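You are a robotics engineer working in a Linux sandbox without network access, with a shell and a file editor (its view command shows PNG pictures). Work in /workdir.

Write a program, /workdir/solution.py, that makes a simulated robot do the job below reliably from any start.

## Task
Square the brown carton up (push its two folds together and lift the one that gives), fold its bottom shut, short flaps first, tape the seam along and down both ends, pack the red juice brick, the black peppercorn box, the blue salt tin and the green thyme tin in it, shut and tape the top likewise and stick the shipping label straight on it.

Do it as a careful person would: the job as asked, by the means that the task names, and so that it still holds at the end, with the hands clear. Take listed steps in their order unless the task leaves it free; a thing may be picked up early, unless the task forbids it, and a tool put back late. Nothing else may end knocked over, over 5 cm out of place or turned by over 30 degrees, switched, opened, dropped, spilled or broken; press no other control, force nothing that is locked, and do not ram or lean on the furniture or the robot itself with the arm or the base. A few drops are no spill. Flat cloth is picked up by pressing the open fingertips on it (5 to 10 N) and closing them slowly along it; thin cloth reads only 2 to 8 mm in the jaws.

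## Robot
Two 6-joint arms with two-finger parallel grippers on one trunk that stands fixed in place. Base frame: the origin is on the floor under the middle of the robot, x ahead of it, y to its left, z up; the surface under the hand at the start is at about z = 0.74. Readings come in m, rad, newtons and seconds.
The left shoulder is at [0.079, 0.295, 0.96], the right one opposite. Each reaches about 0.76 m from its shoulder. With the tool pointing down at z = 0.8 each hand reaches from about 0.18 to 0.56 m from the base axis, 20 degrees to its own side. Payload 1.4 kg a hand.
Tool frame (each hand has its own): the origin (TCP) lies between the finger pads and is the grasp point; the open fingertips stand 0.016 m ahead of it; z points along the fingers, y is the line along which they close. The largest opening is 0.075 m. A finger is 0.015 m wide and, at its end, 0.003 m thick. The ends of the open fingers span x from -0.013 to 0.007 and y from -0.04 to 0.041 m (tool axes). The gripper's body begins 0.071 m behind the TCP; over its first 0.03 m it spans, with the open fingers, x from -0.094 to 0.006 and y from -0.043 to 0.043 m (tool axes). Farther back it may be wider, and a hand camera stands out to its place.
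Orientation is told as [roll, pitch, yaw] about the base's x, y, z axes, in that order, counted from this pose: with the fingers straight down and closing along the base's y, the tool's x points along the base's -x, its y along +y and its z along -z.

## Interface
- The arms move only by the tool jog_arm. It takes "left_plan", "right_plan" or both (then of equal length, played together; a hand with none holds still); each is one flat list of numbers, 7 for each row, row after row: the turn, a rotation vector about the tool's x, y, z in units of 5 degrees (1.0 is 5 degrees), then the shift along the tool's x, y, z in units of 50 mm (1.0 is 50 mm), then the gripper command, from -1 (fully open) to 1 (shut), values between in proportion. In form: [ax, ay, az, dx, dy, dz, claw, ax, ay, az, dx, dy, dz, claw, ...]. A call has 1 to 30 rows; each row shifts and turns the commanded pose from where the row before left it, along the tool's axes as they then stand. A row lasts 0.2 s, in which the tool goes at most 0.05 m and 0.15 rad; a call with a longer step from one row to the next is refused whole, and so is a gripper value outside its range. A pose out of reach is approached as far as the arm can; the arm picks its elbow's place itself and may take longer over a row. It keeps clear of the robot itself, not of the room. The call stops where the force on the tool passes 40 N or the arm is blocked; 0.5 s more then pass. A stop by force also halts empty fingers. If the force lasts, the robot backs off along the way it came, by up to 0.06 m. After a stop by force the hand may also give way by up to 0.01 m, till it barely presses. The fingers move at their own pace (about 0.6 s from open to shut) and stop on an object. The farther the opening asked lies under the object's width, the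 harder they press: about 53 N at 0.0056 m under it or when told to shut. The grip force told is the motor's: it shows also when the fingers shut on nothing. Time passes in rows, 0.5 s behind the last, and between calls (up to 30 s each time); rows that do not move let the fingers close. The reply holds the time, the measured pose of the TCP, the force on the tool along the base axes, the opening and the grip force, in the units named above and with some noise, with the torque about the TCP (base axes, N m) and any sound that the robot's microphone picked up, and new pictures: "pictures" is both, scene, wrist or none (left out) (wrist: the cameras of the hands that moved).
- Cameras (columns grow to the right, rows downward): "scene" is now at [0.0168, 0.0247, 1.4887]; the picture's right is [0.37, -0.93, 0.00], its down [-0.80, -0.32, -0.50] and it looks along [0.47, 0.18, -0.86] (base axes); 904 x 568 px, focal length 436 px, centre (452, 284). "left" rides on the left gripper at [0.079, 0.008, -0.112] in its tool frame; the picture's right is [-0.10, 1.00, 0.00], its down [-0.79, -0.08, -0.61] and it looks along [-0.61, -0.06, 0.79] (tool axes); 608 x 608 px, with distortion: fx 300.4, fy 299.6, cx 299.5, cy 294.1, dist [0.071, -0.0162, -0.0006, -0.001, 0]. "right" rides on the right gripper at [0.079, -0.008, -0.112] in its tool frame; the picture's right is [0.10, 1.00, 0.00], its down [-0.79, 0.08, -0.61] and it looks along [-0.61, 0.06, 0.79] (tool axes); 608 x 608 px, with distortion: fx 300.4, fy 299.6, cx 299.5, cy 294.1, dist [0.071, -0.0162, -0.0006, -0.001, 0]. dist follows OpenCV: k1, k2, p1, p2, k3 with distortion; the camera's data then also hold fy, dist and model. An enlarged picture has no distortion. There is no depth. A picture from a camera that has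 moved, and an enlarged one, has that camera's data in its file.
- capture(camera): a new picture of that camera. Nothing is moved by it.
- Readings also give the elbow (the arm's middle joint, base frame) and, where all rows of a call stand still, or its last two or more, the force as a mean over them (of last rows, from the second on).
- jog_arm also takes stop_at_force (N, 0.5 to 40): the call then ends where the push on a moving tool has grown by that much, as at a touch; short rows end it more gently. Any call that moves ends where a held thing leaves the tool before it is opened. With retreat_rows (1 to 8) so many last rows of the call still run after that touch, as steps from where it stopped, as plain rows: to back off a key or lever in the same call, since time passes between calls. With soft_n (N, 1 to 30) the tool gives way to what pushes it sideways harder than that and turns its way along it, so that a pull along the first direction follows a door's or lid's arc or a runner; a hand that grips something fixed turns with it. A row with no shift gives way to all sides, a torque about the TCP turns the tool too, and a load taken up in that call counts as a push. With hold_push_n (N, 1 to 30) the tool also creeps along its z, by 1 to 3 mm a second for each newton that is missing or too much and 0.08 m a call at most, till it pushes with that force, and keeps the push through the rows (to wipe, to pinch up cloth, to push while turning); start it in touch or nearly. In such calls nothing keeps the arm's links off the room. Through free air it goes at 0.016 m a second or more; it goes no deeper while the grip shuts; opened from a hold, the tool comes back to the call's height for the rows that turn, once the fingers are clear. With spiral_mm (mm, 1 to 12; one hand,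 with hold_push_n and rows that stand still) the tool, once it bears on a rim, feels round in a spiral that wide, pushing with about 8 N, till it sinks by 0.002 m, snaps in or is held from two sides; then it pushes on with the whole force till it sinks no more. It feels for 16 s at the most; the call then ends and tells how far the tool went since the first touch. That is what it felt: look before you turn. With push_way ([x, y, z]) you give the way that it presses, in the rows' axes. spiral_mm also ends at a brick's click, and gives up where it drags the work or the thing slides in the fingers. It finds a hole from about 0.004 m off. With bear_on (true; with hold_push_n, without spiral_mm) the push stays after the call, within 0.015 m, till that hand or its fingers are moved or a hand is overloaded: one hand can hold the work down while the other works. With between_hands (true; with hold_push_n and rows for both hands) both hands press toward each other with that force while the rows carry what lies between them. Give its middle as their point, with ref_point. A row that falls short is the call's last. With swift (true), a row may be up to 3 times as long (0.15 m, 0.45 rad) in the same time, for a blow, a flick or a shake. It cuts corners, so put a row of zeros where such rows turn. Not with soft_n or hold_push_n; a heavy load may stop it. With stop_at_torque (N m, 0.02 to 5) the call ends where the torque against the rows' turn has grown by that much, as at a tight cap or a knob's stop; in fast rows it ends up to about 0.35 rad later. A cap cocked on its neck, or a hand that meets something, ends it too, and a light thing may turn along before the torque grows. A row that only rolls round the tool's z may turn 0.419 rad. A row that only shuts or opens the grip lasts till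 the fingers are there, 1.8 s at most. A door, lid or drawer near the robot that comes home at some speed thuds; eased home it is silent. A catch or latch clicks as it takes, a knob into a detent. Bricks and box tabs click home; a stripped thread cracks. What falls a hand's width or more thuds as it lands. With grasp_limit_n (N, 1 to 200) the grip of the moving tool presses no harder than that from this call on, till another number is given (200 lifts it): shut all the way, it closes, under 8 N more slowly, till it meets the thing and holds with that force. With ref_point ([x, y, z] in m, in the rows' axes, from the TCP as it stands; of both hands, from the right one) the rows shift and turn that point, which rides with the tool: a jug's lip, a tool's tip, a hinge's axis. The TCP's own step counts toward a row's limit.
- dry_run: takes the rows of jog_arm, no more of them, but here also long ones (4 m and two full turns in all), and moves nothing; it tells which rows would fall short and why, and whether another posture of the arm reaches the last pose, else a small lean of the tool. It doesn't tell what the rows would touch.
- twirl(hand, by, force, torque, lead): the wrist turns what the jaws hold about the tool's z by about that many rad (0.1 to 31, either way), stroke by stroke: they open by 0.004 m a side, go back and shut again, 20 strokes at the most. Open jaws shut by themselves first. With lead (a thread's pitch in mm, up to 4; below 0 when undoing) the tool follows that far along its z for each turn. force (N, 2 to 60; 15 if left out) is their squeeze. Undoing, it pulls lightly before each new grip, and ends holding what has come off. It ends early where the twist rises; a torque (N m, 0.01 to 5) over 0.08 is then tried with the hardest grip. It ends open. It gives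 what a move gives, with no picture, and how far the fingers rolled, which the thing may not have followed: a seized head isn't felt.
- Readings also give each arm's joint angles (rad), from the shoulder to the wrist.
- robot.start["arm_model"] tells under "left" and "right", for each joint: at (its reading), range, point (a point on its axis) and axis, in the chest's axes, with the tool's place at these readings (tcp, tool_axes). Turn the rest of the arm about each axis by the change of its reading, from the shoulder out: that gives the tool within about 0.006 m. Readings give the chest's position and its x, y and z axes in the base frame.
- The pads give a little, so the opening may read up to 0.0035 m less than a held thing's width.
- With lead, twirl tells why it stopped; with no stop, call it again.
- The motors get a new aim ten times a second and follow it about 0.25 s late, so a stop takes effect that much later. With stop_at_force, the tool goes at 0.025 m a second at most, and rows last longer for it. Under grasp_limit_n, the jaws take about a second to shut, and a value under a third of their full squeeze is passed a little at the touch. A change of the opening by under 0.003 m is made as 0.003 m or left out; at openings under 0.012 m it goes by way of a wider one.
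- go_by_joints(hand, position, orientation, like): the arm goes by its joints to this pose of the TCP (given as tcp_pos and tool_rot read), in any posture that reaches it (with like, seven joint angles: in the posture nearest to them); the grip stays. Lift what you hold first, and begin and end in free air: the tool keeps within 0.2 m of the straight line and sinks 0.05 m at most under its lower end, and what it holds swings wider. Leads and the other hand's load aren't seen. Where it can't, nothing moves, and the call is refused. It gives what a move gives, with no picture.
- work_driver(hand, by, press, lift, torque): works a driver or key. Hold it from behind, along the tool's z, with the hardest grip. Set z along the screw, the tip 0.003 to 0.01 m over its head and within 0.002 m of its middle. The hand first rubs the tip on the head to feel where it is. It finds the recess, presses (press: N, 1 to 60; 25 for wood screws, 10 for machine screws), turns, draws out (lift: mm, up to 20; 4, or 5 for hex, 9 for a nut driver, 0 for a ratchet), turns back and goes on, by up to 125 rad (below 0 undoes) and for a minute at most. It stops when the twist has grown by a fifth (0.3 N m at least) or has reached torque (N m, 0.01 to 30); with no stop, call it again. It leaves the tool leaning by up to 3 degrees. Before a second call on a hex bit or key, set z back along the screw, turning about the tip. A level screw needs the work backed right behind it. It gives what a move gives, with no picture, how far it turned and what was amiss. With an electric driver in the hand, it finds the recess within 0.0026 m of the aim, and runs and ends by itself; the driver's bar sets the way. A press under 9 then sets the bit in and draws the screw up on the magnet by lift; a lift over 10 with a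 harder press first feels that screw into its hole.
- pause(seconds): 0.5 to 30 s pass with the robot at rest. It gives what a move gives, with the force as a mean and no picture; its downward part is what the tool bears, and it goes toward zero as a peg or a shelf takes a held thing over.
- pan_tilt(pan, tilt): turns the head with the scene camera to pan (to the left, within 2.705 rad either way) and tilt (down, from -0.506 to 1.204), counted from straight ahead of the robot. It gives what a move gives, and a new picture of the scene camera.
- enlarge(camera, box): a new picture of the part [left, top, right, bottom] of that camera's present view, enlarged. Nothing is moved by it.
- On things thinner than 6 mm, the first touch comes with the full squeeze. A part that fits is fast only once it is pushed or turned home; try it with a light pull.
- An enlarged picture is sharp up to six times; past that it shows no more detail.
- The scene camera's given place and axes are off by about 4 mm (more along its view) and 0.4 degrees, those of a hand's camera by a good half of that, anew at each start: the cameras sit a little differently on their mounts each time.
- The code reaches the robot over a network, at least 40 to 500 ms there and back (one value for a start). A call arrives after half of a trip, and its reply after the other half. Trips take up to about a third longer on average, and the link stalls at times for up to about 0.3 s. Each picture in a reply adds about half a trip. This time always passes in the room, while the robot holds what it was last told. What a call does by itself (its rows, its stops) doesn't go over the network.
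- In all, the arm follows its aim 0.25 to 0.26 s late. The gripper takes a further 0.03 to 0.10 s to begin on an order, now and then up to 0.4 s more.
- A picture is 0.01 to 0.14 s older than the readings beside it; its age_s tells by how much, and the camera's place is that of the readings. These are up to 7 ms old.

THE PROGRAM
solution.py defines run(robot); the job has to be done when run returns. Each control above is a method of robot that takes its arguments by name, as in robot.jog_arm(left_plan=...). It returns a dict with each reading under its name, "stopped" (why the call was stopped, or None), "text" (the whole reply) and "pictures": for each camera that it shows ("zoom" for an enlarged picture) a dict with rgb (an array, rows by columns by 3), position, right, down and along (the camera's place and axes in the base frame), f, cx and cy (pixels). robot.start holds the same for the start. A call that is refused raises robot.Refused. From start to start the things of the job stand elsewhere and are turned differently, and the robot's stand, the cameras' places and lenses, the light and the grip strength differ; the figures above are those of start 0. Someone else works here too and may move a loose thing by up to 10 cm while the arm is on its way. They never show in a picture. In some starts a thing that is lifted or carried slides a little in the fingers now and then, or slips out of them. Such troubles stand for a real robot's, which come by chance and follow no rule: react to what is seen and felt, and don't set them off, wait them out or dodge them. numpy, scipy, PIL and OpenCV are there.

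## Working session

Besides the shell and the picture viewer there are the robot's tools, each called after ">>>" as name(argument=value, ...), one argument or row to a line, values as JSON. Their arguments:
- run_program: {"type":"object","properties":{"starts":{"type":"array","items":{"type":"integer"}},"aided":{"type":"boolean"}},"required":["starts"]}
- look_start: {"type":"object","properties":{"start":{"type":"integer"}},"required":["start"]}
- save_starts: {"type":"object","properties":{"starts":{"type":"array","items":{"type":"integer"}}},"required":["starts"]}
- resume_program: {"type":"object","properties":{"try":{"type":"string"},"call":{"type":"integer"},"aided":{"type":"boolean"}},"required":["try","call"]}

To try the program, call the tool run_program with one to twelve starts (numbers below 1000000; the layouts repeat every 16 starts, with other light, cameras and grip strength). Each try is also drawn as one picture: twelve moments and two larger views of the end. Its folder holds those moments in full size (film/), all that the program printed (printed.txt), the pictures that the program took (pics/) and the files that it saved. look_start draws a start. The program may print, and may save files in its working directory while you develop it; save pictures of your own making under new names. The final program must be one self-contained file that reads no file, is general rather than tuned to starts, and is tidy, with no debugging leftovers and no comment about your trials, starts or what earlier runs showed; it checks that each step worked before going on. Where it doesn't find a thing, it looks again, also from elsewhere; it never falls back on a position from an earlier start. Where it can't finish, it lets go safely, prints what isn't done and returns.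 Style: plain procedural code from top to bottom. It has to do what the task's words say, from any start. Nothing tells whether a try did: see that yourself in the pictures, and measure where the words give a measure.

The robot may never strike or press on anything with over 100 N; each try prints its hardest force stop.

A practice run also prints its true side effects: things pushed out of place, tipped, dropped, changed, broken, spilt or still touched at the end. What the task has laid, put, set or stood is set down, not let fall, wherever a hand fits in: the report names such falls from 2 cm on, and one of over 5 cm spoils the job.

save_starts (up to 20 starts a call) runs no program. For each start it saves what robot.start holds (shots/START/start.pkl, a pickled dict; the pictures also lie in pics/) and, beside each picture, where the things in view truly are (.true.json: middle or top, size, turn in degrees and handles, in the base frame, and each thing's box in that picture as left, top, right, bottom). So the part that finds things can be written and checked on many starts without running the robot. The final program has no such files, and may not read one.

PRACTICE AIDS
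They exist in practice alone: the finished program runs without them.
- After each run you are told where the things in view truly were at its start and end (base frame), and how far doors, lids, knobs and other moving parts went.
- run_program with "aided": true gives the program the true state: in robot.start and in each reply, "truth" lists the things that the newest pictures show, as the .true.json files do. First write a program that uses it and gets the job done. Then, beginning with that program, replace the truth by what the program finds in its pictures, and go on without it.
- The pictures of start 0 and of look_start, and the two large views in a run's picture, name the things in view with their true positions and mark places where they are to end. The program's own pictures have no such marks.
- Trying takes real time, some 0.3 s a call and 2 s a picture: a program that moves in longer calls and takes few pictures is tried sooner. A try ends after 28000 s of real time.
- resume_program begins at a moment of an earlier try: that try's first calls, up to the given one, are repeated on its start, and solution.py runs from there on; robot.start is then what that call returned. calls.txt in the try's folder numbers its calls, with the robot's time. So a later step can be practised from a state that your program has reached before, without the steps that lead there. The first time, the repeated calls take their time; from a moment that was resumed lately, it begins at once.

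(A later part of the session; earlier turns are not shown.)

```bash
cd /workdir; sed -n 218,262p src/a_arm.py; cat src/c_find.py
```

```text
    return play({hand: line(hand, poses)}, speed, None if width is None else {hand: width}, **kw)
def jaws(hand, width, **kw): return play({hand: [S['aim'][hand]]}, widths={hand: width}, **kw)
def bear(hand, T, force=0 * Z, point=0 * Z):
    """The aims with which the hand stands at these poses while it pushes with these forces, or with less where the aims would lie in the robot's body."""
    q = ik(hand, np.reshape(T, (-1, 4, 4)))[0]; aims = [a + np.outer(np.linspace(1, 0.4, 7), give(hand, a, f, point)) for a, f in zip(q, np.broadcast_to(force, (len(q), 3)))]
    return [Q[np.minimum(off_body(hand, Q), 0.004).argmax()] for Q in aims]
def push(hand, T, force, speed=0.06, point=0 * Z, **kw): return play({hand: bear(hand, T, force, point)}, speed, **kw)
def servo(hand, T, times=2, speed=0.06, limit=15):
    """Go to a pose, making up for what the joints lag, with no more than this force."""
    goal = ik(hand, T)[0]; off = S['aim'][hand] - joints(hand)
    for i in range(times):
        if i: off = S['aim'][hand] - goal + 0.9 * (goal - joints(hand))
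        force = norm(np.linalg.lstsq(jacobian(hand, goal)[:3].T / STIFF[:, None], off, rcond=None)[0])
        play({hand: [goal + off * min(1, limit / (force + 1e-9))]}, speed)
def outreach(q):
    """How far the wrist keeps from the upright through the shoulder, where its poses no longer tell the arm's turn."""
    a = q[..., 1] + q[..., 2]
    return 0.02 + UPPER * np.sin(q[..., 1]) + FORE * np.sin(a - FORE_BEND) + LINK * np.sin(a + q[..., 3])
def route(hand, a, b, room=0.025, **kw):
    """A free way through joint space from a to b; near its ends it may be as tight as they are."""
    ends = gap(hand, np.array([a, b]), **kw); rng = S['rng']
    def free(u, v):
        Q = np.linspace(u, v, int(np.abs(u - v).max() / 0.04) + 2)
        need = np.minimum(room, np.minimum(ends[0] - 0.002 + 0.05 * norm(Q - a), ends[1] - 0.002 + 0.05 * norm(Q - b)))
        return outreach(Q).min() > min(0.024, outreach(a), outreach(b)) - 0.002 and (gap(hand, Q, **kw) >= need).all()
    if free(a, b): return [b]
    trees = [[(a, None)], [(b, None)]]
    def trace(node): return [] if node is None else trace(node[1]) + [node[0]]
    for k in range(1200):
        one, two = trees[k % 2], trees[1 - k % 2]
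        goal = np.clip(a + (b - a) * rng.random() + rng.normal(size=6) * rng.choice([0.2, 0.5, 1.0]) + V(0, -0.2, 0, 0, 0, 0), LOW + V(0.1, 0.8, 0.7, 0.1, 0.3, 0.1), HIGH - V(0.1, 0.1, 0.3, 0.1, 0.3, 0.1))
        near = min(one, key=lambda n: norm(n[0] - goal)); q = near[0] + (goal - near[0]) * min(1, 0.5 / norm(goal - near[0]))
        if not free(near[0], q): continue
        one.append((q, near)); meet = min(two, key=lambda n: norm(n[0] - q))
        if free(q, meet[0]):
            way = trace(one[-1]) + trace(meet)[::-1]; way = way[::-1] if k % 2 else way
            for _ in range(30):
                way = [p for u, v in zip(way, way[1:]) for p in ([u, (u + v) / 2] if len(way) < 6 else [u])] + [b]
                i, j = sorted(rng.choice(len(way), 2, replace=False))
                if j > i + 1 and free(way[i], way[j]): way = way[:i + 1] + way[j:]
            return way[1:]
    if room > 0.005: return route(hand, a, b, room / 2.5, **kw)
    P('TROUBLE route', np.round(a, 2), np.round(b, 2), ends, why(hand, fk(hand, np.array([a, b])), 0.02, **kw), [f.name for f in __import__('traceback').extract_stack()[-5:-2]])  # dev
    raise Failed('no free way for the %s hand' % hand)
def travel(hand, goal, width=None, speed=0.24, **kw):
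# ---- the things, and where they are
LENGTH, WIDTH, HEIGHT, FLAP, BOARD = 0.21, 0.15, 0.106, 0.0755, 0.0035
LABEL = V(0.114, 0.076)
ITEMS = {'red juice brick': V(0.085, 0.048, 0.036), 'blue salt tin': V(0.052, 0.052, 0.04), 'green thyme tin': V(0.046, 0.046, 0.038), 'black peppercorn box': V(0.068, 0.044, 0.03)}
def offset(*p): return frame(np.eye(3), p)
def panels(K, skew=np.pi / 2, flaps=np.zeros((2, 4))):
    """The carton's boards as boxes: 4 walls (front, left, back, right), their bottom flaps, their top flaps."""
    d = V(-np.cos(skew), np.sin(skew), 0) * WIDTH / 2
    ring = [-X * LENGTH / 2 - d, X * LENGTH / 2 - d, X * LENGTH / 2 + d, -X * LENGTH / 2 + d]
    walls, lids = [], [[], []]
    for i in range(4):
        p, q = ring[i], ring[(i + 1) % 4]; u = unit(q - p); out = V(u[1], -u[0], 0); mid = (p + q + out * BOARD) / 2; h = HEIGHT / 2 - 0.004 * (i % 2)
        walls.append(box(K @ frame(np.transpose([u, Z, out]), mid), norm(q - p), 2 * h, BOARD))
        for end, up in enumerate((-1, 1)):
            c, s = np.cos(flaps[end][i]), np.sin(flaps[end][i]); v = c * up * Z - s * out
            lids[end].append(box(K @ frame(np.transpose([u, v, c * up * out + s * Z]), mid + up * h * Z + v * FLAP / 2), norm(q - p) - 0.006, FLAP, BOARD))
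    return walls + lids[0] + lids[1]
def lying(C, skew):
    """The frame of the carton lying on its front wall. C is that wall's frame: x toward the top flaps, y toward the left fold."""
    R = C[:3, [1, 2, 0]]
    return frame(R, C[:3, 3] + BOARD * Z + R @ V(-np.cos(skew), np.sin(skew), 0) * WIDTH / 2)
TOP = box(offset(0, 0, -0.012), 0.7, 0.95, 0.024)
LEAFLET = box(frame(ry(-60 * D), (0.076, 0, 0.132)), 0.305, 0.42, 0.003)
FEEDER, PEEL_BAR = box(offset(0.032, 0, -0.0375), 0.104, 0.12, 0.075), box(offset(-0.026, 0, -0.004), 0.014, 0.1, 0.008)
ROLL, HANDLE = box(offset(0.0345, 0.0075, 0), 0.108, 0.108, 0.048), box(offset(-0.089, -0.017, 0), 0.125, 0.019, 0.028)
SHEET = box(offset(0, -WIDTH / 2, 0.005), HEIGHT + 2 * FLAP, LENGTH + WIDTH, 0.01)
# For each kind: its colour, its height, its plates to scan for, its bodies, the turns to try, its obstacles.
KINDS = {'table': ('grey', 0, [TOP], solids([TOP]), np.arange(-60, 61, 2.5), [box(offset(0, 0, -0.1), 4, 4, 0.2), box(offset(0, 0.625, 0), 4, 0.3, 4), box(offset(0.5, 0, 0), 0.3, 4, 4), box(offset(0, -1.005, 0), 0.7, 1, 0.085)]),
         'leaflet': ('white', 0, [LEAFLET], solids([LEAFLET]), np.arange(-30, 31, 5), [LEAFLET, box(offset(0.14, 0, 0.08), 0.1, 0.42, 0.16)]),
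         'label': ('white', 0.075, [box(np.eye(4), *LABEL, 0)], solids([box(np.eye(4), *LABEL, 0.0005)]), np.arange(-60, 61, 8), [FEEDER, PEEL_BAR, box(offset(-0.045, 0, 0), 0.024, 0.08, 0.004)]),
         'gun': ('brown', 0.029, [ROLL, HANDLE], solids([ROLL], CYLINDER) + solids([HANDLE]), np.arange(0, 360, 6),
                 [box(offset(0.0345, 0.0075, 0), 0.11, 0.11, 0.058), box(offset(0.12, -0.03, 0), 0.07, 0.065, 0.058), box(offset(-0.09, -0.017, 0), 0.13, 0.024, 0.034)]),
         'carton': ('brown', 0, [SHEET], solids(panels(lying(np.eye(4), 2 * D), 2 * D)), np.arange(-90, 90, 4), [SHEET])}
def item_kinds(name):
    """The ways in which an item can rest on the table, the upright one first."""
    colour, size = name.split()[0], ITEMS[name]; round_ = name.endswith('tin')
    for R in (np.eye(3), rx(90 * D), ry(90 * D))[:3 - round_]:
        whole = box(np.eye(4), *np.abs(R @ size)); turns = [0] if round_ and R[2, 2] > 0.5 else np.arange(0, 180, 15)
        yield colour, whole[1][2], [whole], solids([box(frame(R, 0 * Z), *size)], CYLINDER if round_ else CORNERS), np.array(turns), [whole]
def set_thing(name, T, kind=None):
    S['kind'][name] = kind = kind or S['kind'][name]; S['at'][name] = T = T if len(kind[4]) > 1 else offset(*T[:3, 3]); S['things'][name] = [(T @ B, half) for B, half in kind[5]]
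def slots_show(pics, C):
    """How dark the slots between the flat carton's flaps are, if it lies in this frame."""
    lines = at(C, np.array([[(x * side, LENGTH / 2 - WIDTH + y, 0.012) for y in np.arange(-0.012, 0.0121, 0.001)] for x in np.arange(0.065, 0.12, 0.005) for side in (1, -1)]))
    light = np.vstack([sample(np.where(pic['hidden'], np.nan, tone(pic, 'white')), pixel(pic, lines), np.nan) for pic in pics])
    return np.nansum(np.median(light, 1) - light.min(1)) / max(np.isfinite(light).all(1).sum(), 1)
def without_others(name, pics):
    """These pictures with the other things hidden that stand up from the table."""
    others = [b for n in S['at'] if n not in (name, 'table') for b in solids(S['things'][n])]
    return [dict(pic, hidden=pic['hidden'] | paint(pic, others)) for pic in pics]
def kinds(name): return list(item_kinds(name)) if name in ITEMS else [KINDS[name]]
def likely(kind, pics, T, half):
    """The few frames in this rectangle where a thing of this kind is most likely to be, and how far off they may be."""
    colour, height, plates, _, turns, _ = kind; margin = np.clip(max(half[1] for _, half in plates) / 8, 0.009, 0.02)
    return scan(pics, colour, plates, spread_over(frame(T[:3, :3], V(*T[:2, 3], TABLE + height)), half, margin), turns * D + heading(T[:3, 0]), margin), margin
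def shown(pic, bodies, T):
    """The share of these bodies' corners that is in plain view in this frame."""
    return 1 - sample(pic['hidden'], pixel(pic, np.vstack([at(T @ B, points) for B, points in bodies])), 1).mean()
def find(name, pics, T, half):
    """Search this rectangle for a thing: its frame, the share of its outline that is seen to fit, and its kind."""
    best = None, 0, None; pics = without_others(name, pics); half_turn = frame(rz(np.pi), -WIDTH * Y)
    doubts = {'carton': [half_turn], 'table': [offset(-0.05, 0, 0), offset(0.05, 0, 0)], 'leaflet': [offset(-0.09, 0, 0)]}.get(name, [])
    for kind in kinds(name):
        frames, margin = likely(kind, pics, T, half)
        for G, slack in itertools.product(frames + [G @ T for G in frames for T in doubts], (1.3 * margin, 2.2 * margin)):
            G, share = refine(pics, kind[0], kind[3], G, slack)
            if name == 'gun': share *= min(1, 0.6 + max(shown(pic, kind[3], G) for pic in pics))
            if share > best[1] + 0.2 * (kind is not best[2]) and (name != 'carton' or slots_show(pics, G) > slots_show(pics, G @ half_turn)): best = G, share, kind
    return best
def views(hand, point, near, far, count=100000):
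    """Free postures in which the hand's camera sees this point from between these distances."""
    Q = S['rng'].uniform(LOW + V(0.5, 0.7, 0.6, 0.1, 0.15, 0.1), HIGH - V(0.9, 0.6, 0.3, 0.1, 0.15, 0.1), (count, 6))
    T = fk(hand, Q) @ S['mount'][hand]; v = point - T[:, :3, 3]; d = norm(v); v = unit(v)
    ok = (d > near) & (d < far) & (dot(v, T[:, :3, 2]) > np.cos(26 * D)) & (v[:, 2] < -0.55) & (dot(v, T[:, :3, 1]) < 0.1)
    ok &= np.min([box_gap(S['things']['plate'][0], point - v * d[:, None] * t) for t in np.linspace(0.2, 1, 9)], 0) > 0.03; Q = Q[ok]
    return Q[gap(hand, Q) > 0.05]
def look_at(point):
    """A picture of this point from the nearer hand's camera, clear of the fingers, or none."""
    hand = min(HANDS, key=lambda hand: norm(point - BASE[hand])); Q = views(hand, point, 0.25, 0.45)
    if not len(Q): return []
    T = fk(hand, Q) @ S['mount'][hand]; v = unit(point - T[:, :3, 3])
    travel(hand, Q[(norm(Q - S['aim'][hand]) * 0.1 + v[:, 2] + 1.5 * dot(v, T[:, :3, 1])).argmin()], 0.075, room=0.04)
    pic = look(hand); park(hand)
    return [pic]
def park(*hands):
    """Bring these hands, or both, out of the head's view of the table."""
    def park_one(hand):
        Q = np.array([(turn if hand == 'left' else -turn, back, 1.5, 1.25, 0, 0) for turn in (0.3, 0.15, 0, -0.15) for back in (-0.35, -0.55, -0.75)])
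        q = Q[np.minimum(gap(hand, Q, skip=['arm']), 0.045).argmax() if 'table' in S['at'] else 7]
        if norm(q - S['aim'][hand]) > 0.05: travel(hand, q)
    for hand in [hand for hand in hands or HANDS if attempt(park_one, hand)]: park_one(hand)
def looks(pics):
    """These pictures, then pictures with the head turned, then pictures of the table from the hands."""
    yield list(pics) or [look('scene')]
    park(); yield [turn_head(S['pan'] + turn, 1.1) for turn in (0.6, -0.6)] + [turn_head(S['pan'])]
    for x, y in ((-0.15, -0.3), (-0.2, 0.3), (0.1, -0.1), (-0.2, 0), (0.1, 0.3)) * ('table' in S['at']):
        pics = look_at(at(S['at']['table'], x, y, 0))
        if pics: yield pics
def middle_of(name):
    """The middle of a thing, and how far it reaches from there."""
    P = np.vstack([at(T, points) for T, points in solids(S['things'][name])]); middle = (P.min(0) + P.max(0)) / 2
    return middle, norm(P - middle).max()
SEEN = {'table': 0.45, 'leaflet': 0.5, 'carton': 0.4, 'label': 0.7, 'gun': 0.75}
def hunt(name, pics=()):
    """Search for a thing all over the table; a small one is made sure of in a close-up."""
    T, half = (S['at']['table'], TOP[1] - 0.03) if name != 'table' and 'table' in S['at'] else (place(0.45, -0.15, 0), V(0.35, 0.4))
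    for pics in looks(pics):
        for G in likely(kinds(name)[0], without_others(name, pics), T, half)[0] if name in (*ITEMS, 'gun') and 'q' not in pics[0] else [None]:
            G, share, kind = find(name, pics, T, half) if G is None else find(name, [close_up(G[:3, 3], 0.1 if name in ITEMS else 0.18)], G, V(0.036, 0.036))
            if share > 0.3 and ('q' in pics[0] or name in (*ITEMS, 'gun') and share < SEEN.get(name, 0.6)):
                again = find(name, look_at(G[:3, 3]) or pics, G, V(0.08, 0.08))
                if not 0.3 < again[1] < share or norm((again[0] - G)[:3, 3]) > 0.02: G, share, kind = again
            P('  hunt', name, round(share, 2))  # dev
            if share > SEEN.get(name, 0.6):
                versus(name, G)  # dev
                return set_thing(name, G, kind)
    raise Failed('the %s is not to be seen' % name)
def check(name, pics, slack=0.012, part=0.85):
    """Fit a thing near its last place; gives the share of its outline that fits if it is still there, else zero."""
    colour, _, _, bodies, _, _ = S['kind'][name]; T, share = refine(without_others(name, pics), colour, bodies, S['at'][name], slack, part)
    there = share > min(SEEN.get(name, 1), 0.6, part + 0.08)
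    if there: set_thing(name, T)
    versus(name, T, '%.2f' % share)  # dev
    draw(pics[0], [[(T @ B, p) for B, p in bodies]], 'fit_%03d_%s.jpg' % (S['n'], name.split()[0]))  # dev
    return share * there
def in_view(name, pic):
    """Whether little hides a thing's last place in this picture."""
    return shown(without_others(name, [pic])[0], S['kind'][name][3], S['at'][name]) >= 0.75
def watch():
    """Look whether the loose things in view are still in their places, and find those that are not."""
    pic = look('scene'); pic['hidden'] |= paint(pic, solids(S['things']['carton']))
    for name in [name for name in S['at'] if name in (*ITEMS, 'gun') and in_view(name, pic)]:
        colour, _, _, bodies, _, _ = S['kind'][name]; T = S['at'][name]; G, share = refine(without_others(name, [pic]), colour, bodies, T, 0.01, 0.5)
        if share < 0.5 or norm((G - T)[:3, 3]) > 0.008:
            P('  watch', name, round(share, 2), np.round((G - T)[:3, 3], 3))  # dev
            locate(name)
def locate(name):
    """Measure closely where a thing is, and search for it if it is not at its last place."""
    for _ in range(4):
        middle, size = middle_of(name); pics = [close_up(middle, size + 0.03)]; fit = check(name, pics)
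        if name in ITEMS and 0 < fit < 0.8:
            G, share, kind = find(name, pics, S['at'][name], V(0.027, 0.027))
            P('  second look', round(fit, 2), round(share, 2))  # dev
            if share > fit + 0.1: set_thing(name, G, kind)
        if fit: return
        pics = look_at(middle)
        if pics and (check(name, pics) or check(name, pics, 0.025)): return
        G, share, kind = find(name, pics, S['at'][name], V(0.04, 0.04)) if pics else (None, 0, None)
        if share > SEEN.get(name, 0.6) + 0.1: return set_thing(name, G, kind)
        hunt(name)
    raise Failed('the %s cannot be made out' % name)
def calibrate_head():
    """Learn how the head's camera sits on its mount, from pictures of the flat carton with the head turned several ways."""
    C = S['at']['carton']; middle = at(C, SHEET[0][:3, 3]); bodies = KINDS['carton'][3]; pics = []
    for turn, tilt in ((0.6, 1.0), (0, 0.75), (-0.6, 1.0), (0, 1.2)):
        turn_head(heading(middle) + turn, tilt); pics.append(close_up(middle, 0.2))
    spread = np.r_[[0.35 * D] * 3, 0.003, 0.003, 0.005, 0.02, 0.02, 0.1]
    x, share = fit_outline(pics, 'brown', lambda x: [(slid(C, x[6:]) @ B, points) for B, points in bodies], np.zeros(9), spread, (24, 12, 6, 4, 4), lambda x, pic: pic['told'] @ nudge(x[:6]))
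    if share > 0.5: S['head'] = x[:6]; set_thing('carton', slid(C, x[6:]))
    P('head', round(share, 2), np.round(x[:3] / D, 2), np.round(x[3:6] * 1e3, 1))  # dev
    turn_head(S['pan'])
    return share > 0.5
ARM_SPREAD = np.r_[V(1, 1, 1, 2.5, 2.5, 2.5) * D, [0.07] * 6, [0.6 * D] * 3, [0.006] * 3, [0.25 * D] * 3, [0.002] * 3]
def calibrate(hand, count=14):
    """Learn where the arm truly stands, from pictures of the flat carton that its camera takes in many postures."""
    C = S['at']['carton']; bodies = [(C @ B, points) for B, points in KINDS['carton'][3]]; mount = S['mount'][hand]
    Q = views(hand, at(C, SHEET[0][:3, 3]), 0.27, 0.42, 300000); stops, pics = list(Q[:1]), []
    while len(stops) < min(count, len(Q)): stops.append(Q[np.min([norm((Q - q) * V(2, 2, 2, 1, 1, 0.7)) for q in stops], 0).argmax()])
    while stops:
        travel(hand, stops.pop(np.argmin([norm(q - S['aim'][hand]) for q in stops])), 0.075, room=0.04); pics.append(look(hand))
    park(hand)
    x, share = fit_outline(pics, 'brown', lambda x: bodies, np.zeros(24), ARM_SPREAD, (40, 40, 24, 12, 6, 4), lambda x, pic: links(hand, pic['q'], x)[0] @ mount @ nudge(x[18:]))
    P('calibrated', hand, len(Q), round(share, 2), np.round(x[:6] / D, 1), np.round(x[6:12], 2), np.round(x[12:15] / D, 1), np.round(x[15:18] * 1e3))  # dev
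    if share > 0.5: S['fix'][hand] = x
    return share > 0.5
def survey():
    """Find the table and all that is on it, and learn the cameras' and the arms' errors."""
    S['pan'] = 0; S['things']['unseen'] = [box(offset(0, 0, TABLE), 3, 3, 0.08)]; park()
    hunt('carton', [turn_head(pan) for pan in (0.5, -0.6, 0)]); S['pan'] = heading(S['at']['carton'][:3, 3]) / 2
    if not any(calibrate_head() or hunt('carton') for _ in range(3)): raise Failed('the head does not agree with its camera')
    pics = [turn_head(S['pan'] + turn) for turn in (0.5, -0.5, 0)]
    for name in ('table', 'leaflet', 'label'): hunt(name, pics)
    for hand in HANDS:
        for _ in range(3):
            locate('carton'); before = S['at']['carton']; good = calibrate(hand); locate('carton')
            if good and norm((S['at']['carton'] - before)[:3, 3]) < 0.005: break
        else: raise Failed('the %s arm does not agree with its camera' % hand)
    for name in ('gun', *ITEMS): hunt(name)
    del S['things']['unseen']; S['home'] = dict(S['at']); set_carton(lying(S['at']['carton'], 2 * D), 2 * D, np.zeros((2, 4)))
```

```bash
cd /workdir; cat src/d_square.py
```

```text
# ---- measuring the carton; its frame K is in its middle, with x toward the left wall and z toward the top
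def carton_state(): return S['K'], S['skew'], S['flaps']
def set_carton(K, skew, flaps):
    S.update(K=K, skew=skew, flaps=np.array(flaps, float)); S['things']['carton'] = panels(*carton_state())
def stages(states):
    """The carton's boards, each with a frame for every one of these states."""
    return [(np.array([b[0] for b in same]), same[0][1]) for same in zip(*[panels(*state) for state in states])]
def resting(K, skew, flaps):
    """The carton's frame, moved up or down till its lowest corner is on the table."""
    return shifted(K, (TABLE - min(at(T, CORNERS * half)[:, 2].min() for T, half in panels(K, skew, flaps))) * Z)
def sheet():
    """The frame of the lying carton's front wall."""
    K = S['K']
    return place(*at(K, V(np.cos(S['skew']), -np.sin(S['skew']), 0) * WIDTH / 2)[:2], heading(K[:3, 2]))
def fit_carton(pic, K, skew, flaps, give_skew, give_flaps, reaches=(48, 32, 16, 8, 5)):
    """The carton's state near this one that best fits the picture, and the share of its outline that does."""
    def state(x):
        a, T = skew + x[3], slid(K, x)
        if abs(K[2, 1]) > 0.7: T[2, 3] = TABLE + BOARD + np.sin(a) * WIDTH / 2
        return T, a, flaps + x[4:].reshape(2, 4)
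    give_skew = 0.5 if S['taped'].any() else give_skew
    spread = np.r_[0.02, 0.02, 10 * D, give_skew * D, np.where(S['taped'][:, None], 0.01, give_flaps * np.ones((2, 4))).ravel() * D]
    fits = [fit_outline([pic], 'brown', lambda x: solids(panels(*state(x))), V(0, 0, 0, s * give_skew * D, *[0] * 8), spread, reaches, part=0.6) for s in (0, -1, 1)[:1 + 2 * (give_skew > 2)]]
    x, share = max(fits, key=lambda f: f[1]); x[4:] *= (spread[4:] > 3.5 * D) | (np.abs(x[4:]) > 6 * D)
    return state(x), share
RIM = np.array([(x, 1, 0, 1, 0, 0) for x in np.linspace(-0.9, 0.9, 20)] + [(x, y, 0, 0, 1, 0) for x in (-1, 1) for y in np.linspace(-0.5, 0.9, 7)])
def rim_shows(pic, boards, k):
    """How well the free rim of one board lies on steps in brightness, where the other boards don't hide it."""
    T, half = boards[k]; P = at(T, RIM[:, :3] * half); uv = pixel(pic, P); normal = unit(pixel(pic, P + 0.001 * RIM[:, 3:] @ T[:3, :3].T) - uv)[:, ::-1] * (1, -1)
    rays = P[:, None] + unit(pic['T'][:3, 3] - P)[:, None] * np.arange(0.005, 0.2, 0.004)[:, None]
    free = np.min([box_gap(b, rays).min(1) for b in boards[:k] + boards[k + 1:]], 0) > 0.0005
    (_, one, clear), (_, two, _) = [edges(dict(pic, hidden=pic['robot']), tone(pic, 'bright'), uv, way * normal, 8) for way in (1, -1)]
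    return np.mean(free * clear * (np.minimum(np.maximum(one, two) / 0.3, 1) - 0.4))
def short_flaps(pic, K, skew, flaps):
    """The flaps with the upper short ones put right, as these hardly show in the outline: the near one by its rim, and folded ones by the long flaps on them."""
    end = upper_end(K); near = ends(K)[0]; long = flaps[end, [0, 2]].max() / D
    angle = max(V(-56, -50, -44, -4, 0, 4, 40, 46, 52) * D, key=lambda a: rim_shows(pic, panels(K, skew, turned(flaps, end, {near: a})), 4 + 4 * end + near))
    if long < 20 and abs(angle - flaps[end, near]) > 25 * D: flaps = turned(flaps, end, {near: angle})
    return turned(flaps, end, {i: np.interp(long, (4, 8, 30, 45, 90), (48, 62, 82, 87, 90)) * D for i in (1, 3) if flaps[end, i] > 25 * D})
def carton_picture(K, half):
    """A close-up of the carton, with what else looks brown hidden: the floor, the walls, the tape roll and the red brick."""
    pic = close_up(K[:3, 3], half); behind = solids([(S['at']['table'] @ offset(0, -0.2, 0), TOP[1] + 0.2 * Y), S['things']['leaflet'][0]])
    pic['robot'] = pic['hidden'].copy(); pic['hidden'] |= 1 - paint(pic, behind) | paint(pic, [body for name in ('gun', 'red juice brick') for body in solids(S['things'].get(name, [])[:1])])
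    return pic
def carton_shows(guesses, skew, flaps):
    """Fit the carton's place, its skew and its flaps to a close-up, these within about so many degrees of one of the guesses; gives whether it fits."""
    pic = carton_picture(S['K'], 0.22)
    fits = [fit_carton(pic, *guess, skew, flaps) for guess in guesses]; state, share = fits[np.argmax([f[1] - 0.01 * k for k, f in enumerate(fits)])]
    P('  shares', np.round([f[1] for f in fits], 2))  # dev
    wide = carton_picture(S['K'], 0.4) if share < 0.7 else None
    for K, *shape in guesses if share < 0.7 else []:
        bodies = solids(panels(np.eye(4), *shape))
        K = max((refine([wide], 'brown', bodies, slid(K, x), 0.035) for x in itertools.product(V(0, -0.07, 0.07), V(0, -0.07, 0.07), V(0, -25, 25) * D)), key=lambda f: f[1])[0]
        pic = carton_picture(K, 0.22); state, share = max((state, share), fit_carton(pic, K, *shape, skew, flaps), key=lambda f: f[1])
    for i in (0, 2, 1, 3) * 2:
        K, a, f = state; end = int(K[2, 2] > 0.7 or S['taped'][0])
        if share > 0.78 or S['taped'][end]: break
        fits = [fit_carton(pic, K, a, turned(f, end, {i: angle * D}), 1, 4, (10, 5)) for angle in range(-60, 91 if i % 2 else 46, 15)]
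        state, share = max([(state, share), *[fit for fit in fits if fit[1] > share + 0.02]], key=lambda fit: fit[1] + 0.3 * rim_shows(pic, panels(*fit[0]), 4 + 4 * end + i))
    if share > 0.55: set_carton(*state[:2], short_flaps(pic, *state) if abs(state[0][2, 2]) > 0.7 else state[2])
    report('measured %.2f' % share, pic)  # dev
    return share > 0.55
def measure(skew=1, flaps=1):
    """Look at the carton, also with the head turned if need be, and then at the loose things."""
    park(); guesses = [carton_state()] + S.pop('before', [])
    for turn in (0, 0.35, -0.35):
        if turn: turn_head(heading(S['K'][:3, 3]) + turn, 1.1)
        if carton_shows(guesses, skew + 10 * abs(turn), flaps + 20 * abs(turn)): break
    else: raise Failed('the carton cannot be made out')
    if turn: turn_head(S['pan'])
    watch()
    return True
def let_go():
    """Take the force off the hands; open the empty ones a little, and draw them back the way that has most room; put back what the others hold."""
    hands = [hand for hand in HANDS if S['held'][hand] is None]
    for hand in S['adrift']: attempt(settle, hand, joints(hand))
    for hand in hands: attempt(play, {hand: [joints(hand)]}, 0.1, {hand: max(S['width'][hand], min(opening(hand) + 0.012, 0.075))}, grasp_limit_n=200)
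    for hand in hands:
        T = pose(hand)
        if gap(hand, joints(hand), skip=['arm']) > 0.04: continue
        options = ways(lambda back, up: [shifted(T, d * unit(up * Z - back * T[:3, 2])) for d in (0.03, 0.06)], (1, 0.3), (0, 0.5, 1))
        way, rating = pick(hand, np.eye(4), options, 0.005)
        if rating > -100: attempt(go, hand, *way)
    for hand in HANDS:
        if S['taken'][hand]: attempt(play, {hand: [joints(hand)]}, 0.1); attempt(put_back, hand)
def attempt(step, *arguments, **named):
    """Do a step; gives what kept it from its end, if anything did."""
    try: step(*arguments, **named)
    except Failed as error:
        P('TROUBLE', error)  # dev
        return str(error)
def persist(step, done, tries=3, strict=False):
    """Do a step till the check after it holds."""
    for _ in range(tries):
        P('STEP', step.__name__, S['n'], round(S['last']['t']))  # dev
        before = carton_state(); trouble = attempt(step); S['before'] = [before]; S.pop('least', None)
        if trouble: let_go()
        good = done(); S.pop('before', None)
        if good and not (trouble and strict):
            S['apart'] = 0.005
            return
    raise Failed(trouble or 'the check after it failed')
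def best(*rated):
    """The ways among these that all can be gone."""
    if min(r[1] for r in rated) < S.pop('least', -0.7): raise Failed('the hands cannot reach that')
    return rated
# ---- squaring the carton up
def sheet_room(C):
    """The room round the flat carton in this frame, which has to stay on the table."""
    return min(clearance([(C @ SHEET[0], SHEET[1])]), inside(at(C, SHEET[0][:3, 3])) - 0.05)
def sheet_path(C, goal):
    """Frames on the flat carton's way to a goal: straight, or with its turn made at a spot that has room for it."""
    a, b = C @ SHEET[0], goal @ SHEET[0]; need = min(sheet_room(C), 0.012) - 0.002
    def path(spot):
        stops = [a, b] if spot is None else [a, frame(a[:3, :3], spot), frame(b[:3, :3], spot), b]
        count = lambda u, v: int(max(norm(u[:3, 3] - v[:3, 3]) / 0.02, norm(logm(u[:3, :3].T @ v[:3, :3])) / 0.1)) + 2
        return [C] + [between(u, v, t) @ inv(SHEET[0]) for u, v in zip(stops, stops[1:]) for t in np.linspace(0, 1, count(u, v))[1:]]
    spots = spread_over(a, V(0.24, 0.24), 0.03); prices = norm(spots - a[:3, 3]) + norm(spots - b[:3, 3])
    spot, rating = search(lambda p: (1 + (sheet_room(T) - need) / 0.01 for T in path(p)[::-1]), [None, *spots], np.r_[0, prices])
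    return path(spot), rating
def dragging_ways(path):
    """For each hand, the best way for its open fingertips to ride on the flat carton through these frames."""
    frames = np.array([path[0], *path, path[-1]]); heights = [0.05] + [0.011] * len(path) + [0.05]; other = None
    spots = [V(x, y, 0) for x in (-0.09, 0, 0.09) for y in (0.065, -0.03, -0.12, -0.21)]; left = lambda p: at(path[len(path) // 2], p)[1]
    for hand in ('right', 'left'):
        spots = sorted(spots, key=left, reverse=hand == 'left'); turn = -heading(frames[len(path) // 2][:3, 0]) / D
        toward = turn + (40 if hand == 'right' else -40)
        options = ways(lambda p, lean, camera: [tool(lean, toward, camera, *p[:2], z) for z in heights], spots[:9], (0, 14, -14), (180, 135, -135, 90, -90))
        W, rating = pick(hand, frames, options, 0.015, width=0.05, touch=['table'], skip=['carton'] + ['arm'] * (other is None), other=other)
        other = ik(hand, W[::2])[0]
        yield W, rating
def drag(path):
    """Drag the flat carton along this path under both hands' fingertips, as far as they can follow it."""
    count, rating = search(lambda n: (r for _, r in dragging_ways(path[:n])), range(len(path), 1, -1), np.linspace(0, 1, len(path) - 1))
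    riders = {hand: W for hand, (W, rating) in zip(('right', 'left'), best(*dragging_ways(path[:count])))}
    for hand, W in riders.items(): travel(hand, W[0], 0.05)
    for hand, W in riders.items(): servo(hand, shifted(W[1], 0.012 * Z))
    play({hand: bear(hand, W[1], -6 * Z) for hand, W in riders.items()}, 0.05)
    play({hand: bear(hand, W[2:-1], -6 * Z + 2.5 * unit(np.diff(W[1:-1, :3, 3], axis=0) + 1e-6)) for hand, W in riders.items()}, 0.05)
    pulls = dict.fromkeys(HANDS, 0)
    for _ in range(4):
        lags = {hand: (W[-2][:3, 3] - tip(hand)) * V(1, 1, 0) for hand, W in riders.items()}
        if max(map(norm, lags.values())) < 0.004: break
        pulls = {hand: pulls[hand] + unit(lag) * min(250 * norm(lag), 2) for hand, lag in lags.items()}
        play({hand: bear(hand, W[-2], -6 * Z + 2.5 * unit((W[-2] - W[-3])[:3, 3] + 1e-6) + pulls[hand]) for hand, W in riders.items()}, 0.05)
    loc(path[count - 1], 'dragged')  # dev
    play({hand: bear(hand, W[-2:]) for hand, W in riders.items()}, 0.08)
    set_carton(lying(path[count - 1], S['skew']), S['skew'], S['flaps'])
def pinch(half, side, slant, along, flip):
    """A pose in a flap's frame with the jaws near its corner, slanted from along the hinge toward the hinge."""
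    z = V(-side * np.cos(slant * D), -np.sin(slant * D), 0)
    return frame(axes(z, np.cross(z, Z) * flip), V(side * (half - 0.018 - along), FLAP / 2 - 0.018, 0) + 0.012 * z)
def feel_flap(hand):
    if not 0.001 < opening(hand) < 0.006: raise Failed('the flap is not in the hand')
def grab_flap(hand): jaws(hand, 0); feel_flap(hand)
def turned(flaps, end, angles):
    flaps = flaps.copy()
    for i, a in angles.items(): flaps[end, i] = a
    return flaps
def raised(C, skew, angle=88):
    """The lying carton's state with these degrees of skew, and the back bottom flap raised by so many."""
    return lying(C, skew * D), skew * D, turned(S['flaps'], 0, {2: -angle * D})
def back_flap(*state): return panels(*raised(*state))[6][0]
def flap_edge(angle): return V(0.003 - HEIGHT / 2 - FLAP * np.cos(angle * D), -0.2, 0.006 + FLAP * np.sin(angle * D))
def from_below(R, p): return frame(R, p + np.sign(R[2, 1]) * R[:, 1] * 0.02)
def opening_ways(C):
    """The right hand's way under the back flap and over with it, and the left hand's onto the back wall, onto the front flap, and to the left fold."""
    flaps = [back_flap(np.eye(4), *state) for state in ((2, 42), (2, 65), (2,), (30,), (60,), (85,), (105,), (120,), (135,), (88, 45))]
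    def way(flip, toward, slant, lean):
        R = aim_axes(lean * D, toward * D, (toward + 90 * flip) * D); grip = pinch(0, -1, slant, 0.032, flip) @ offset(0, 0, -0.002)
        return [from_below(R, p) for p in (V(-0.145, -0.2, 0.04), V(-0.145, -0.2, 0), flap_edge(42))] + [F @ grip for F in flaps] + [flaps[-1] @ grip @ offset(0, 0, -0.045)]
    W, rating = pick('right', C, ways(way, (1, -1), (0, 12, -12, 24), (90, 78, 102, 66, 114, 126), (48, 54)), 0.015, width=0.04, touch=['table'], skip=['arm', 'carton']); Q = ik('right', W)[0]
    yield W, rating
    presses = ways(lambda y, lean, toward, camera: [tool(lean, toward, camera, -0.015, y, z) for z in (0.05, 0.011)], (-0.1, -0.085, -0.07), (12, 20, 26), (-60, -30, -90), (180, 135, -135, 90, -90))
    yield pick('left', C, presses, 0.02, width=0.04, touch=['table'], skip=['carton'], other=[*Q[:4], ik('right', shifted(W[2], C[:3, :3] @ V(0.02, 0.005, 0.02)))[0]])
    pins = ways(lambda x, y, lean, toward, camera: [tool(lean, toward, camera, x, y, 0.004) @ offset(0, 0, -back) for back in (0.08, 0, 0, 0, 0, 0, 0, 0, 0.08)], (-0.098, -0.108), (-0.07, -0.064), (48, 54, 42), (0, -12, -24, 12), (90, -90))
    yield pick('left', C, pins, 0.008, width=0, touch=['table', 'carton'], other=Q[5:10], carton=stages([raised(C, skew) for skew in (2, 2, 15, 30, 45, 60, 75, 102, 58)]))
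    stops = ways(lambda lean, toward, camera, x: [tool(lean, toward, camera, x, 0.114 + y, z) for y, z in ((0.03, 0.07), (0, 0), (0.05, 0.08))], (45, 50, 40), (-90, -75, -60, -45), (-90, -120, 180), (-0.03, 0, -0.06))
    yield pick('left', C, stops, 0.008, width=0, touch=['table', 'carton'], other=Q[7:10], carton=stages([raised(C, skew) for skew in (58, 102, 102)]))
def opening_rating(C):
    yield min(sheet_room(C), inside(at(C, [(-0.14, -0.2, 0), (-0.11, -0.07, 0), (-0.06, 0.115, 0)]))) / 0.015
    yield from (clearance(panels(*raised(C, skew))) / 0.015 for skew in (135, 90))
    yield from (r for _, r in opening_ways(C))
def opening_spots():
    """The frames that the flat carton may be opened in, and their prices."""
    C = sheet(); spots = [C] + [place(*p) for p in itertools.product(np.arange(0.42, 0.57, 0.02), np.arange(-0.13, 0.13, 0.025), np.arange(-32, 33, 8) * D)]
    return spots, np.array([0] + [0.3 + 0.5 * norm((T - C)[:3, 3]) + 0.1 * norm(T[:3, 0] - C[:3, 0]) + 2 * abs(T[0, 3] - 0.485) for T in spots[1:]])
def flap_is_up(): return S['flaps'][0, 2] < -30 * D
def place_sheet():
    """Bring the lying carton to where both hands can work on it."""
    goal, rating = make_room(opening_rating, *opening_spots())
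    P('  opening spot', np.round(goal[:2, 3], 3), round(heading(goal[:3, 0]) / D), round(rating, 2))  # dev
    for moves in range(4):
        if min(opening_rating(sheet())) > min(rating, 0.8) - 0.3 - 0.2 * moves: return
        if S['skew'] > 12 * D or flap_is_up(): move_carton(lying(goal, S['skew']), 0)
        else: drag(sheet_path(sheet(), goal)[0])
        measure()
def raise_flap(C, above, low, grip, up, down):
    """Hold the flat carton down, lift the back flap by its edge, and pinch it; gives the frame in which the carton then lies."""
    travel('left', up, 0.04); servo('left', shifted(down, 0.012 * Z)); push('left', down, -14 * Z); anchor = tip('left')
    def slip(): return (tip('left') - anchor) * V(1, 1, 0)
    def spot(*p): return from_below(low[:3, :3], at(C, *p) + slip())
    travel('right', above, 0.04); servo('right', shifted(low, 0.012 * Z)); push('right', low, -3 * Z, 0.04); floor = tip('right')[2] - low[2, 3]
    go('right', shifted(low, 0.012 * Z))
    for x in (-0.14, -0.13, -0.12):
        servo('right', spot(x, -0.2, floor + 0.003), speed=0.03, limit=5)
        loc(C, 'slide %.4f' % floor)  # dev
    flat = S['flaps'][0, 2] > -6 * D; push('right', pose('right'), 3.5 * flat * C[:3, 0] - 1.5 * Z)
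    error = (C[:3, :3].T @ (tip('right') - spot(flap_edge(0))[:3, 3]) + V(0.003, 0, 0.003)) * V(flat, 0, 1)
    loc(C, 'edge'); P('  error', np.round(error, 4))  # dev
    for angle in (8, 18, 30, 42, 30):
        servo('right', spot(flap_edge(angle) + error + min(angle, 18) * 0.0002 * X), limit=10)
        loc(C, 'flap')  # dev
    moved = slip() + C[:3, 0] * error[0]; servo('right', shifted(grip, moved), limit=6); grab_flap('right')
    C = shifted(C, moved); set_carton(*raised(C, 2, 42)); lift_off('left', shifted(down, slip()))
    return C
def lead(C, grip, skew, force, way):
    """Take the pinched back wall to this skew with this force, and with more of it along this way while it lags."""
    T = back_flap(C, skew) @ grip; A = C[:3, :3]
    for more in (0, 2, 4, 6, 8):
        push('right', T, A @ (force + more * way), 0.08); feel_flap('right')
        loc(C, 'lead %d %d' % (skew, more))  # dev
        if dot(T[:3, 3] - tip('right'), A @ along_arc(skew)) < 0.01: return
    raise Failed('the walls do not give')
def along_arc(skew): return V(0, np.sin(skew * D), np.cos(skew * D))
def lift_wall(C, grip, skew, near, pin):
    """Pin the front flap on the table, and lift the back wall, so that the walls part; gives the frame in which the carton then lies."""
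    travel('left', near, 0); go('left', shifted(pin, 0.012 * Z)); servo('left', shifted(pin, 0.008 * Z), limit=5); push('left', pin, -16 * Z); anchor = tip('left')
    loc(C, 'pinned')  # dev
    for angle in [a for a in (15, 30, 45, 60, 75, 90, 102) if a > skew]:
        play({'left': bear('left', pin, -16 * Z - 4 * np.sin(angle * D) * C[:3, 1]), 'right': bear('right', back_flap(C, angle - 8) @ grip, 4 * C[:3, :3] @ along_arc(angle))}, 0.08)
        trouble = attempt(lead, shifted(C, (tip('left') - anchor) * V(1, 1, 0)), grip, angle, 5 * along_arc(angle), along_arc(angle))
        if trouble and angle < 75: raise Failed(trouble)
        if trouble: feel_flap('right'); break
    moved = (tip('left') - anchor) * V(1, 1, 0); C = shifted(C, moved); pin = shifted(pin, moved)
    play({'left': bear('left', [pin] * 3, -14 * Z), 'right': bear('right', [back_flap(C, a) @ grip for a in np.linspace(angle - 14, 58, 3)])}, 0.08); set_carton(*raised(C, 58))
    loc(C, 'back')  # dev
    push('left', pin, 0 * Z); go('left', shifted(pin, 0.01 * Z), shifted(near, moved))
    return C
def push_folds(C, grip, above, stop, away):
    """Push the upper fold toward the lower one, against the left hand, and press it on over so far that the walls spring back to square."""
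    A = C[:3, :3]; travel('left', above, 0); servo('left', shifted(stop, 0.015 * Z)); push('left', stop, A @ V(0, -1, -5)); C = shifted(C, 0.006 * A[:, 1])
    for angle, force in ((72, 4), (88, 6), (102, 8)):
        way = unit(0.085 * Y - (back_flap(np.eye(4), angle) @ grip)[:3, 3] * V(0, 1, 1)); push('left', stop, A @ V(0, -0.5 * force, -5)); lead(C, grip, angle, force * way, way)
    play({'left': bear('left', stop, -A[:, 1]), 'right': bear('right', back_flap(C, 106) @ grip, A @ V(0, 2.2, -12))}, 0.08); go('left', shifted(stop, A @ V(0, 0.015, 0.015)), away)
    set_carton(*raised(C, 106)); park('left')
    for angle in (116, 126): lead(C, grip, angle, V(0, 1, -9), -Z)
    attempt(lead, C, grip, 133, V(0, 1, -9), -Z); feel_flap('right'); call('pause', seconds=25)
    play({'right': bear('right', [back_flap(C, angle) @ grip for angle in (126, 109, 92)], np.outer((-5, -3, -2), Z))}, 0.08)
    push('right', [back_flap(C, 90, angle) @ grip for angle in (66, 45)], -2 * Z); jaws('right', 0.03); go('right', back_flap(C, 90, 45) @ grip @ offset(0, 0, -0.045))
    set_carton(*raised(C, 92, 45))
def open_carton():
    """Pinch the back flap and turn it upright; lift the back wall by it, and push the two folds together."""
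    place_sheet(); C = start = sheet(); skew = S['skew'] / D; W, presses, pins, stops = [way for way, _ in best(*opening_ways(C))]; grip = inv(back_flap(C, 2, 42)) @ W[3]
    if flap_is_up():
        T = back_flap(C, skew, 42) @ grip; pinch_flap('right', T @ offset(0, 0, -0.045), T, 0.055)
    else: C = raise_flap(C, *W[:2], W[3], *presses); travel('left', shifted(pins[0], 0.1 * C[:3, 1] + 0.05 * Z), 0)
    loc(C, 'pinched')  # dev
    for angle in (58, 74, 88):
        T = back_flap(C, skew, angle) @ grip; push('right', T, -6 * Z, point=at(inv(T), at(C, 0, -0.2 + WIDTH * (1 - np.cos(skew * D)), 0)))
        loc(C, 'turn')  # dev
    feel_flap('right'); C = shifted(C, (tip('right') - T[:3, 3]) * V(1, 1, 0)); set_carton(*raised(C, skew))
    if skew < 50: C = lift_wall(C, grip, skew, *(C @ inv(start) @ pins[:2]))
    push_folds(C, grip, *(C @ inv(start) @ stops))
def squared():
    """Whether the carton is about square, whichever state a try has left it in."""
    guesses = [raised(sheet(), *state) for state in ((90, 45), (55, 45), (25, 45), (2, 45), (2, 20), (2, 0))]; set_carton(*min(guesses, key=lambda guess: abs(guess[1] - S['skew']) + abs(guess[2] - S['flaps']).max() / 10)); S['before'] = guesses
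    return measure(10, some_flaps(0, [2], 10)) and 81 * D < S['skew'] < 103 * D
def some_flaps(end, which, degrees): return turned(np.ones((2, 4)), end, {i: degrees if i in which else 3 for i in range(4)})
def square_up():
    measure(); persist(open_carton, squared, 4); S['busy'] = []
    for name in ITEMS:
        if handy(name, S['things'][name][0][0]) < 0.45: attempt(move_item, name, PACKING, 0.45)
```

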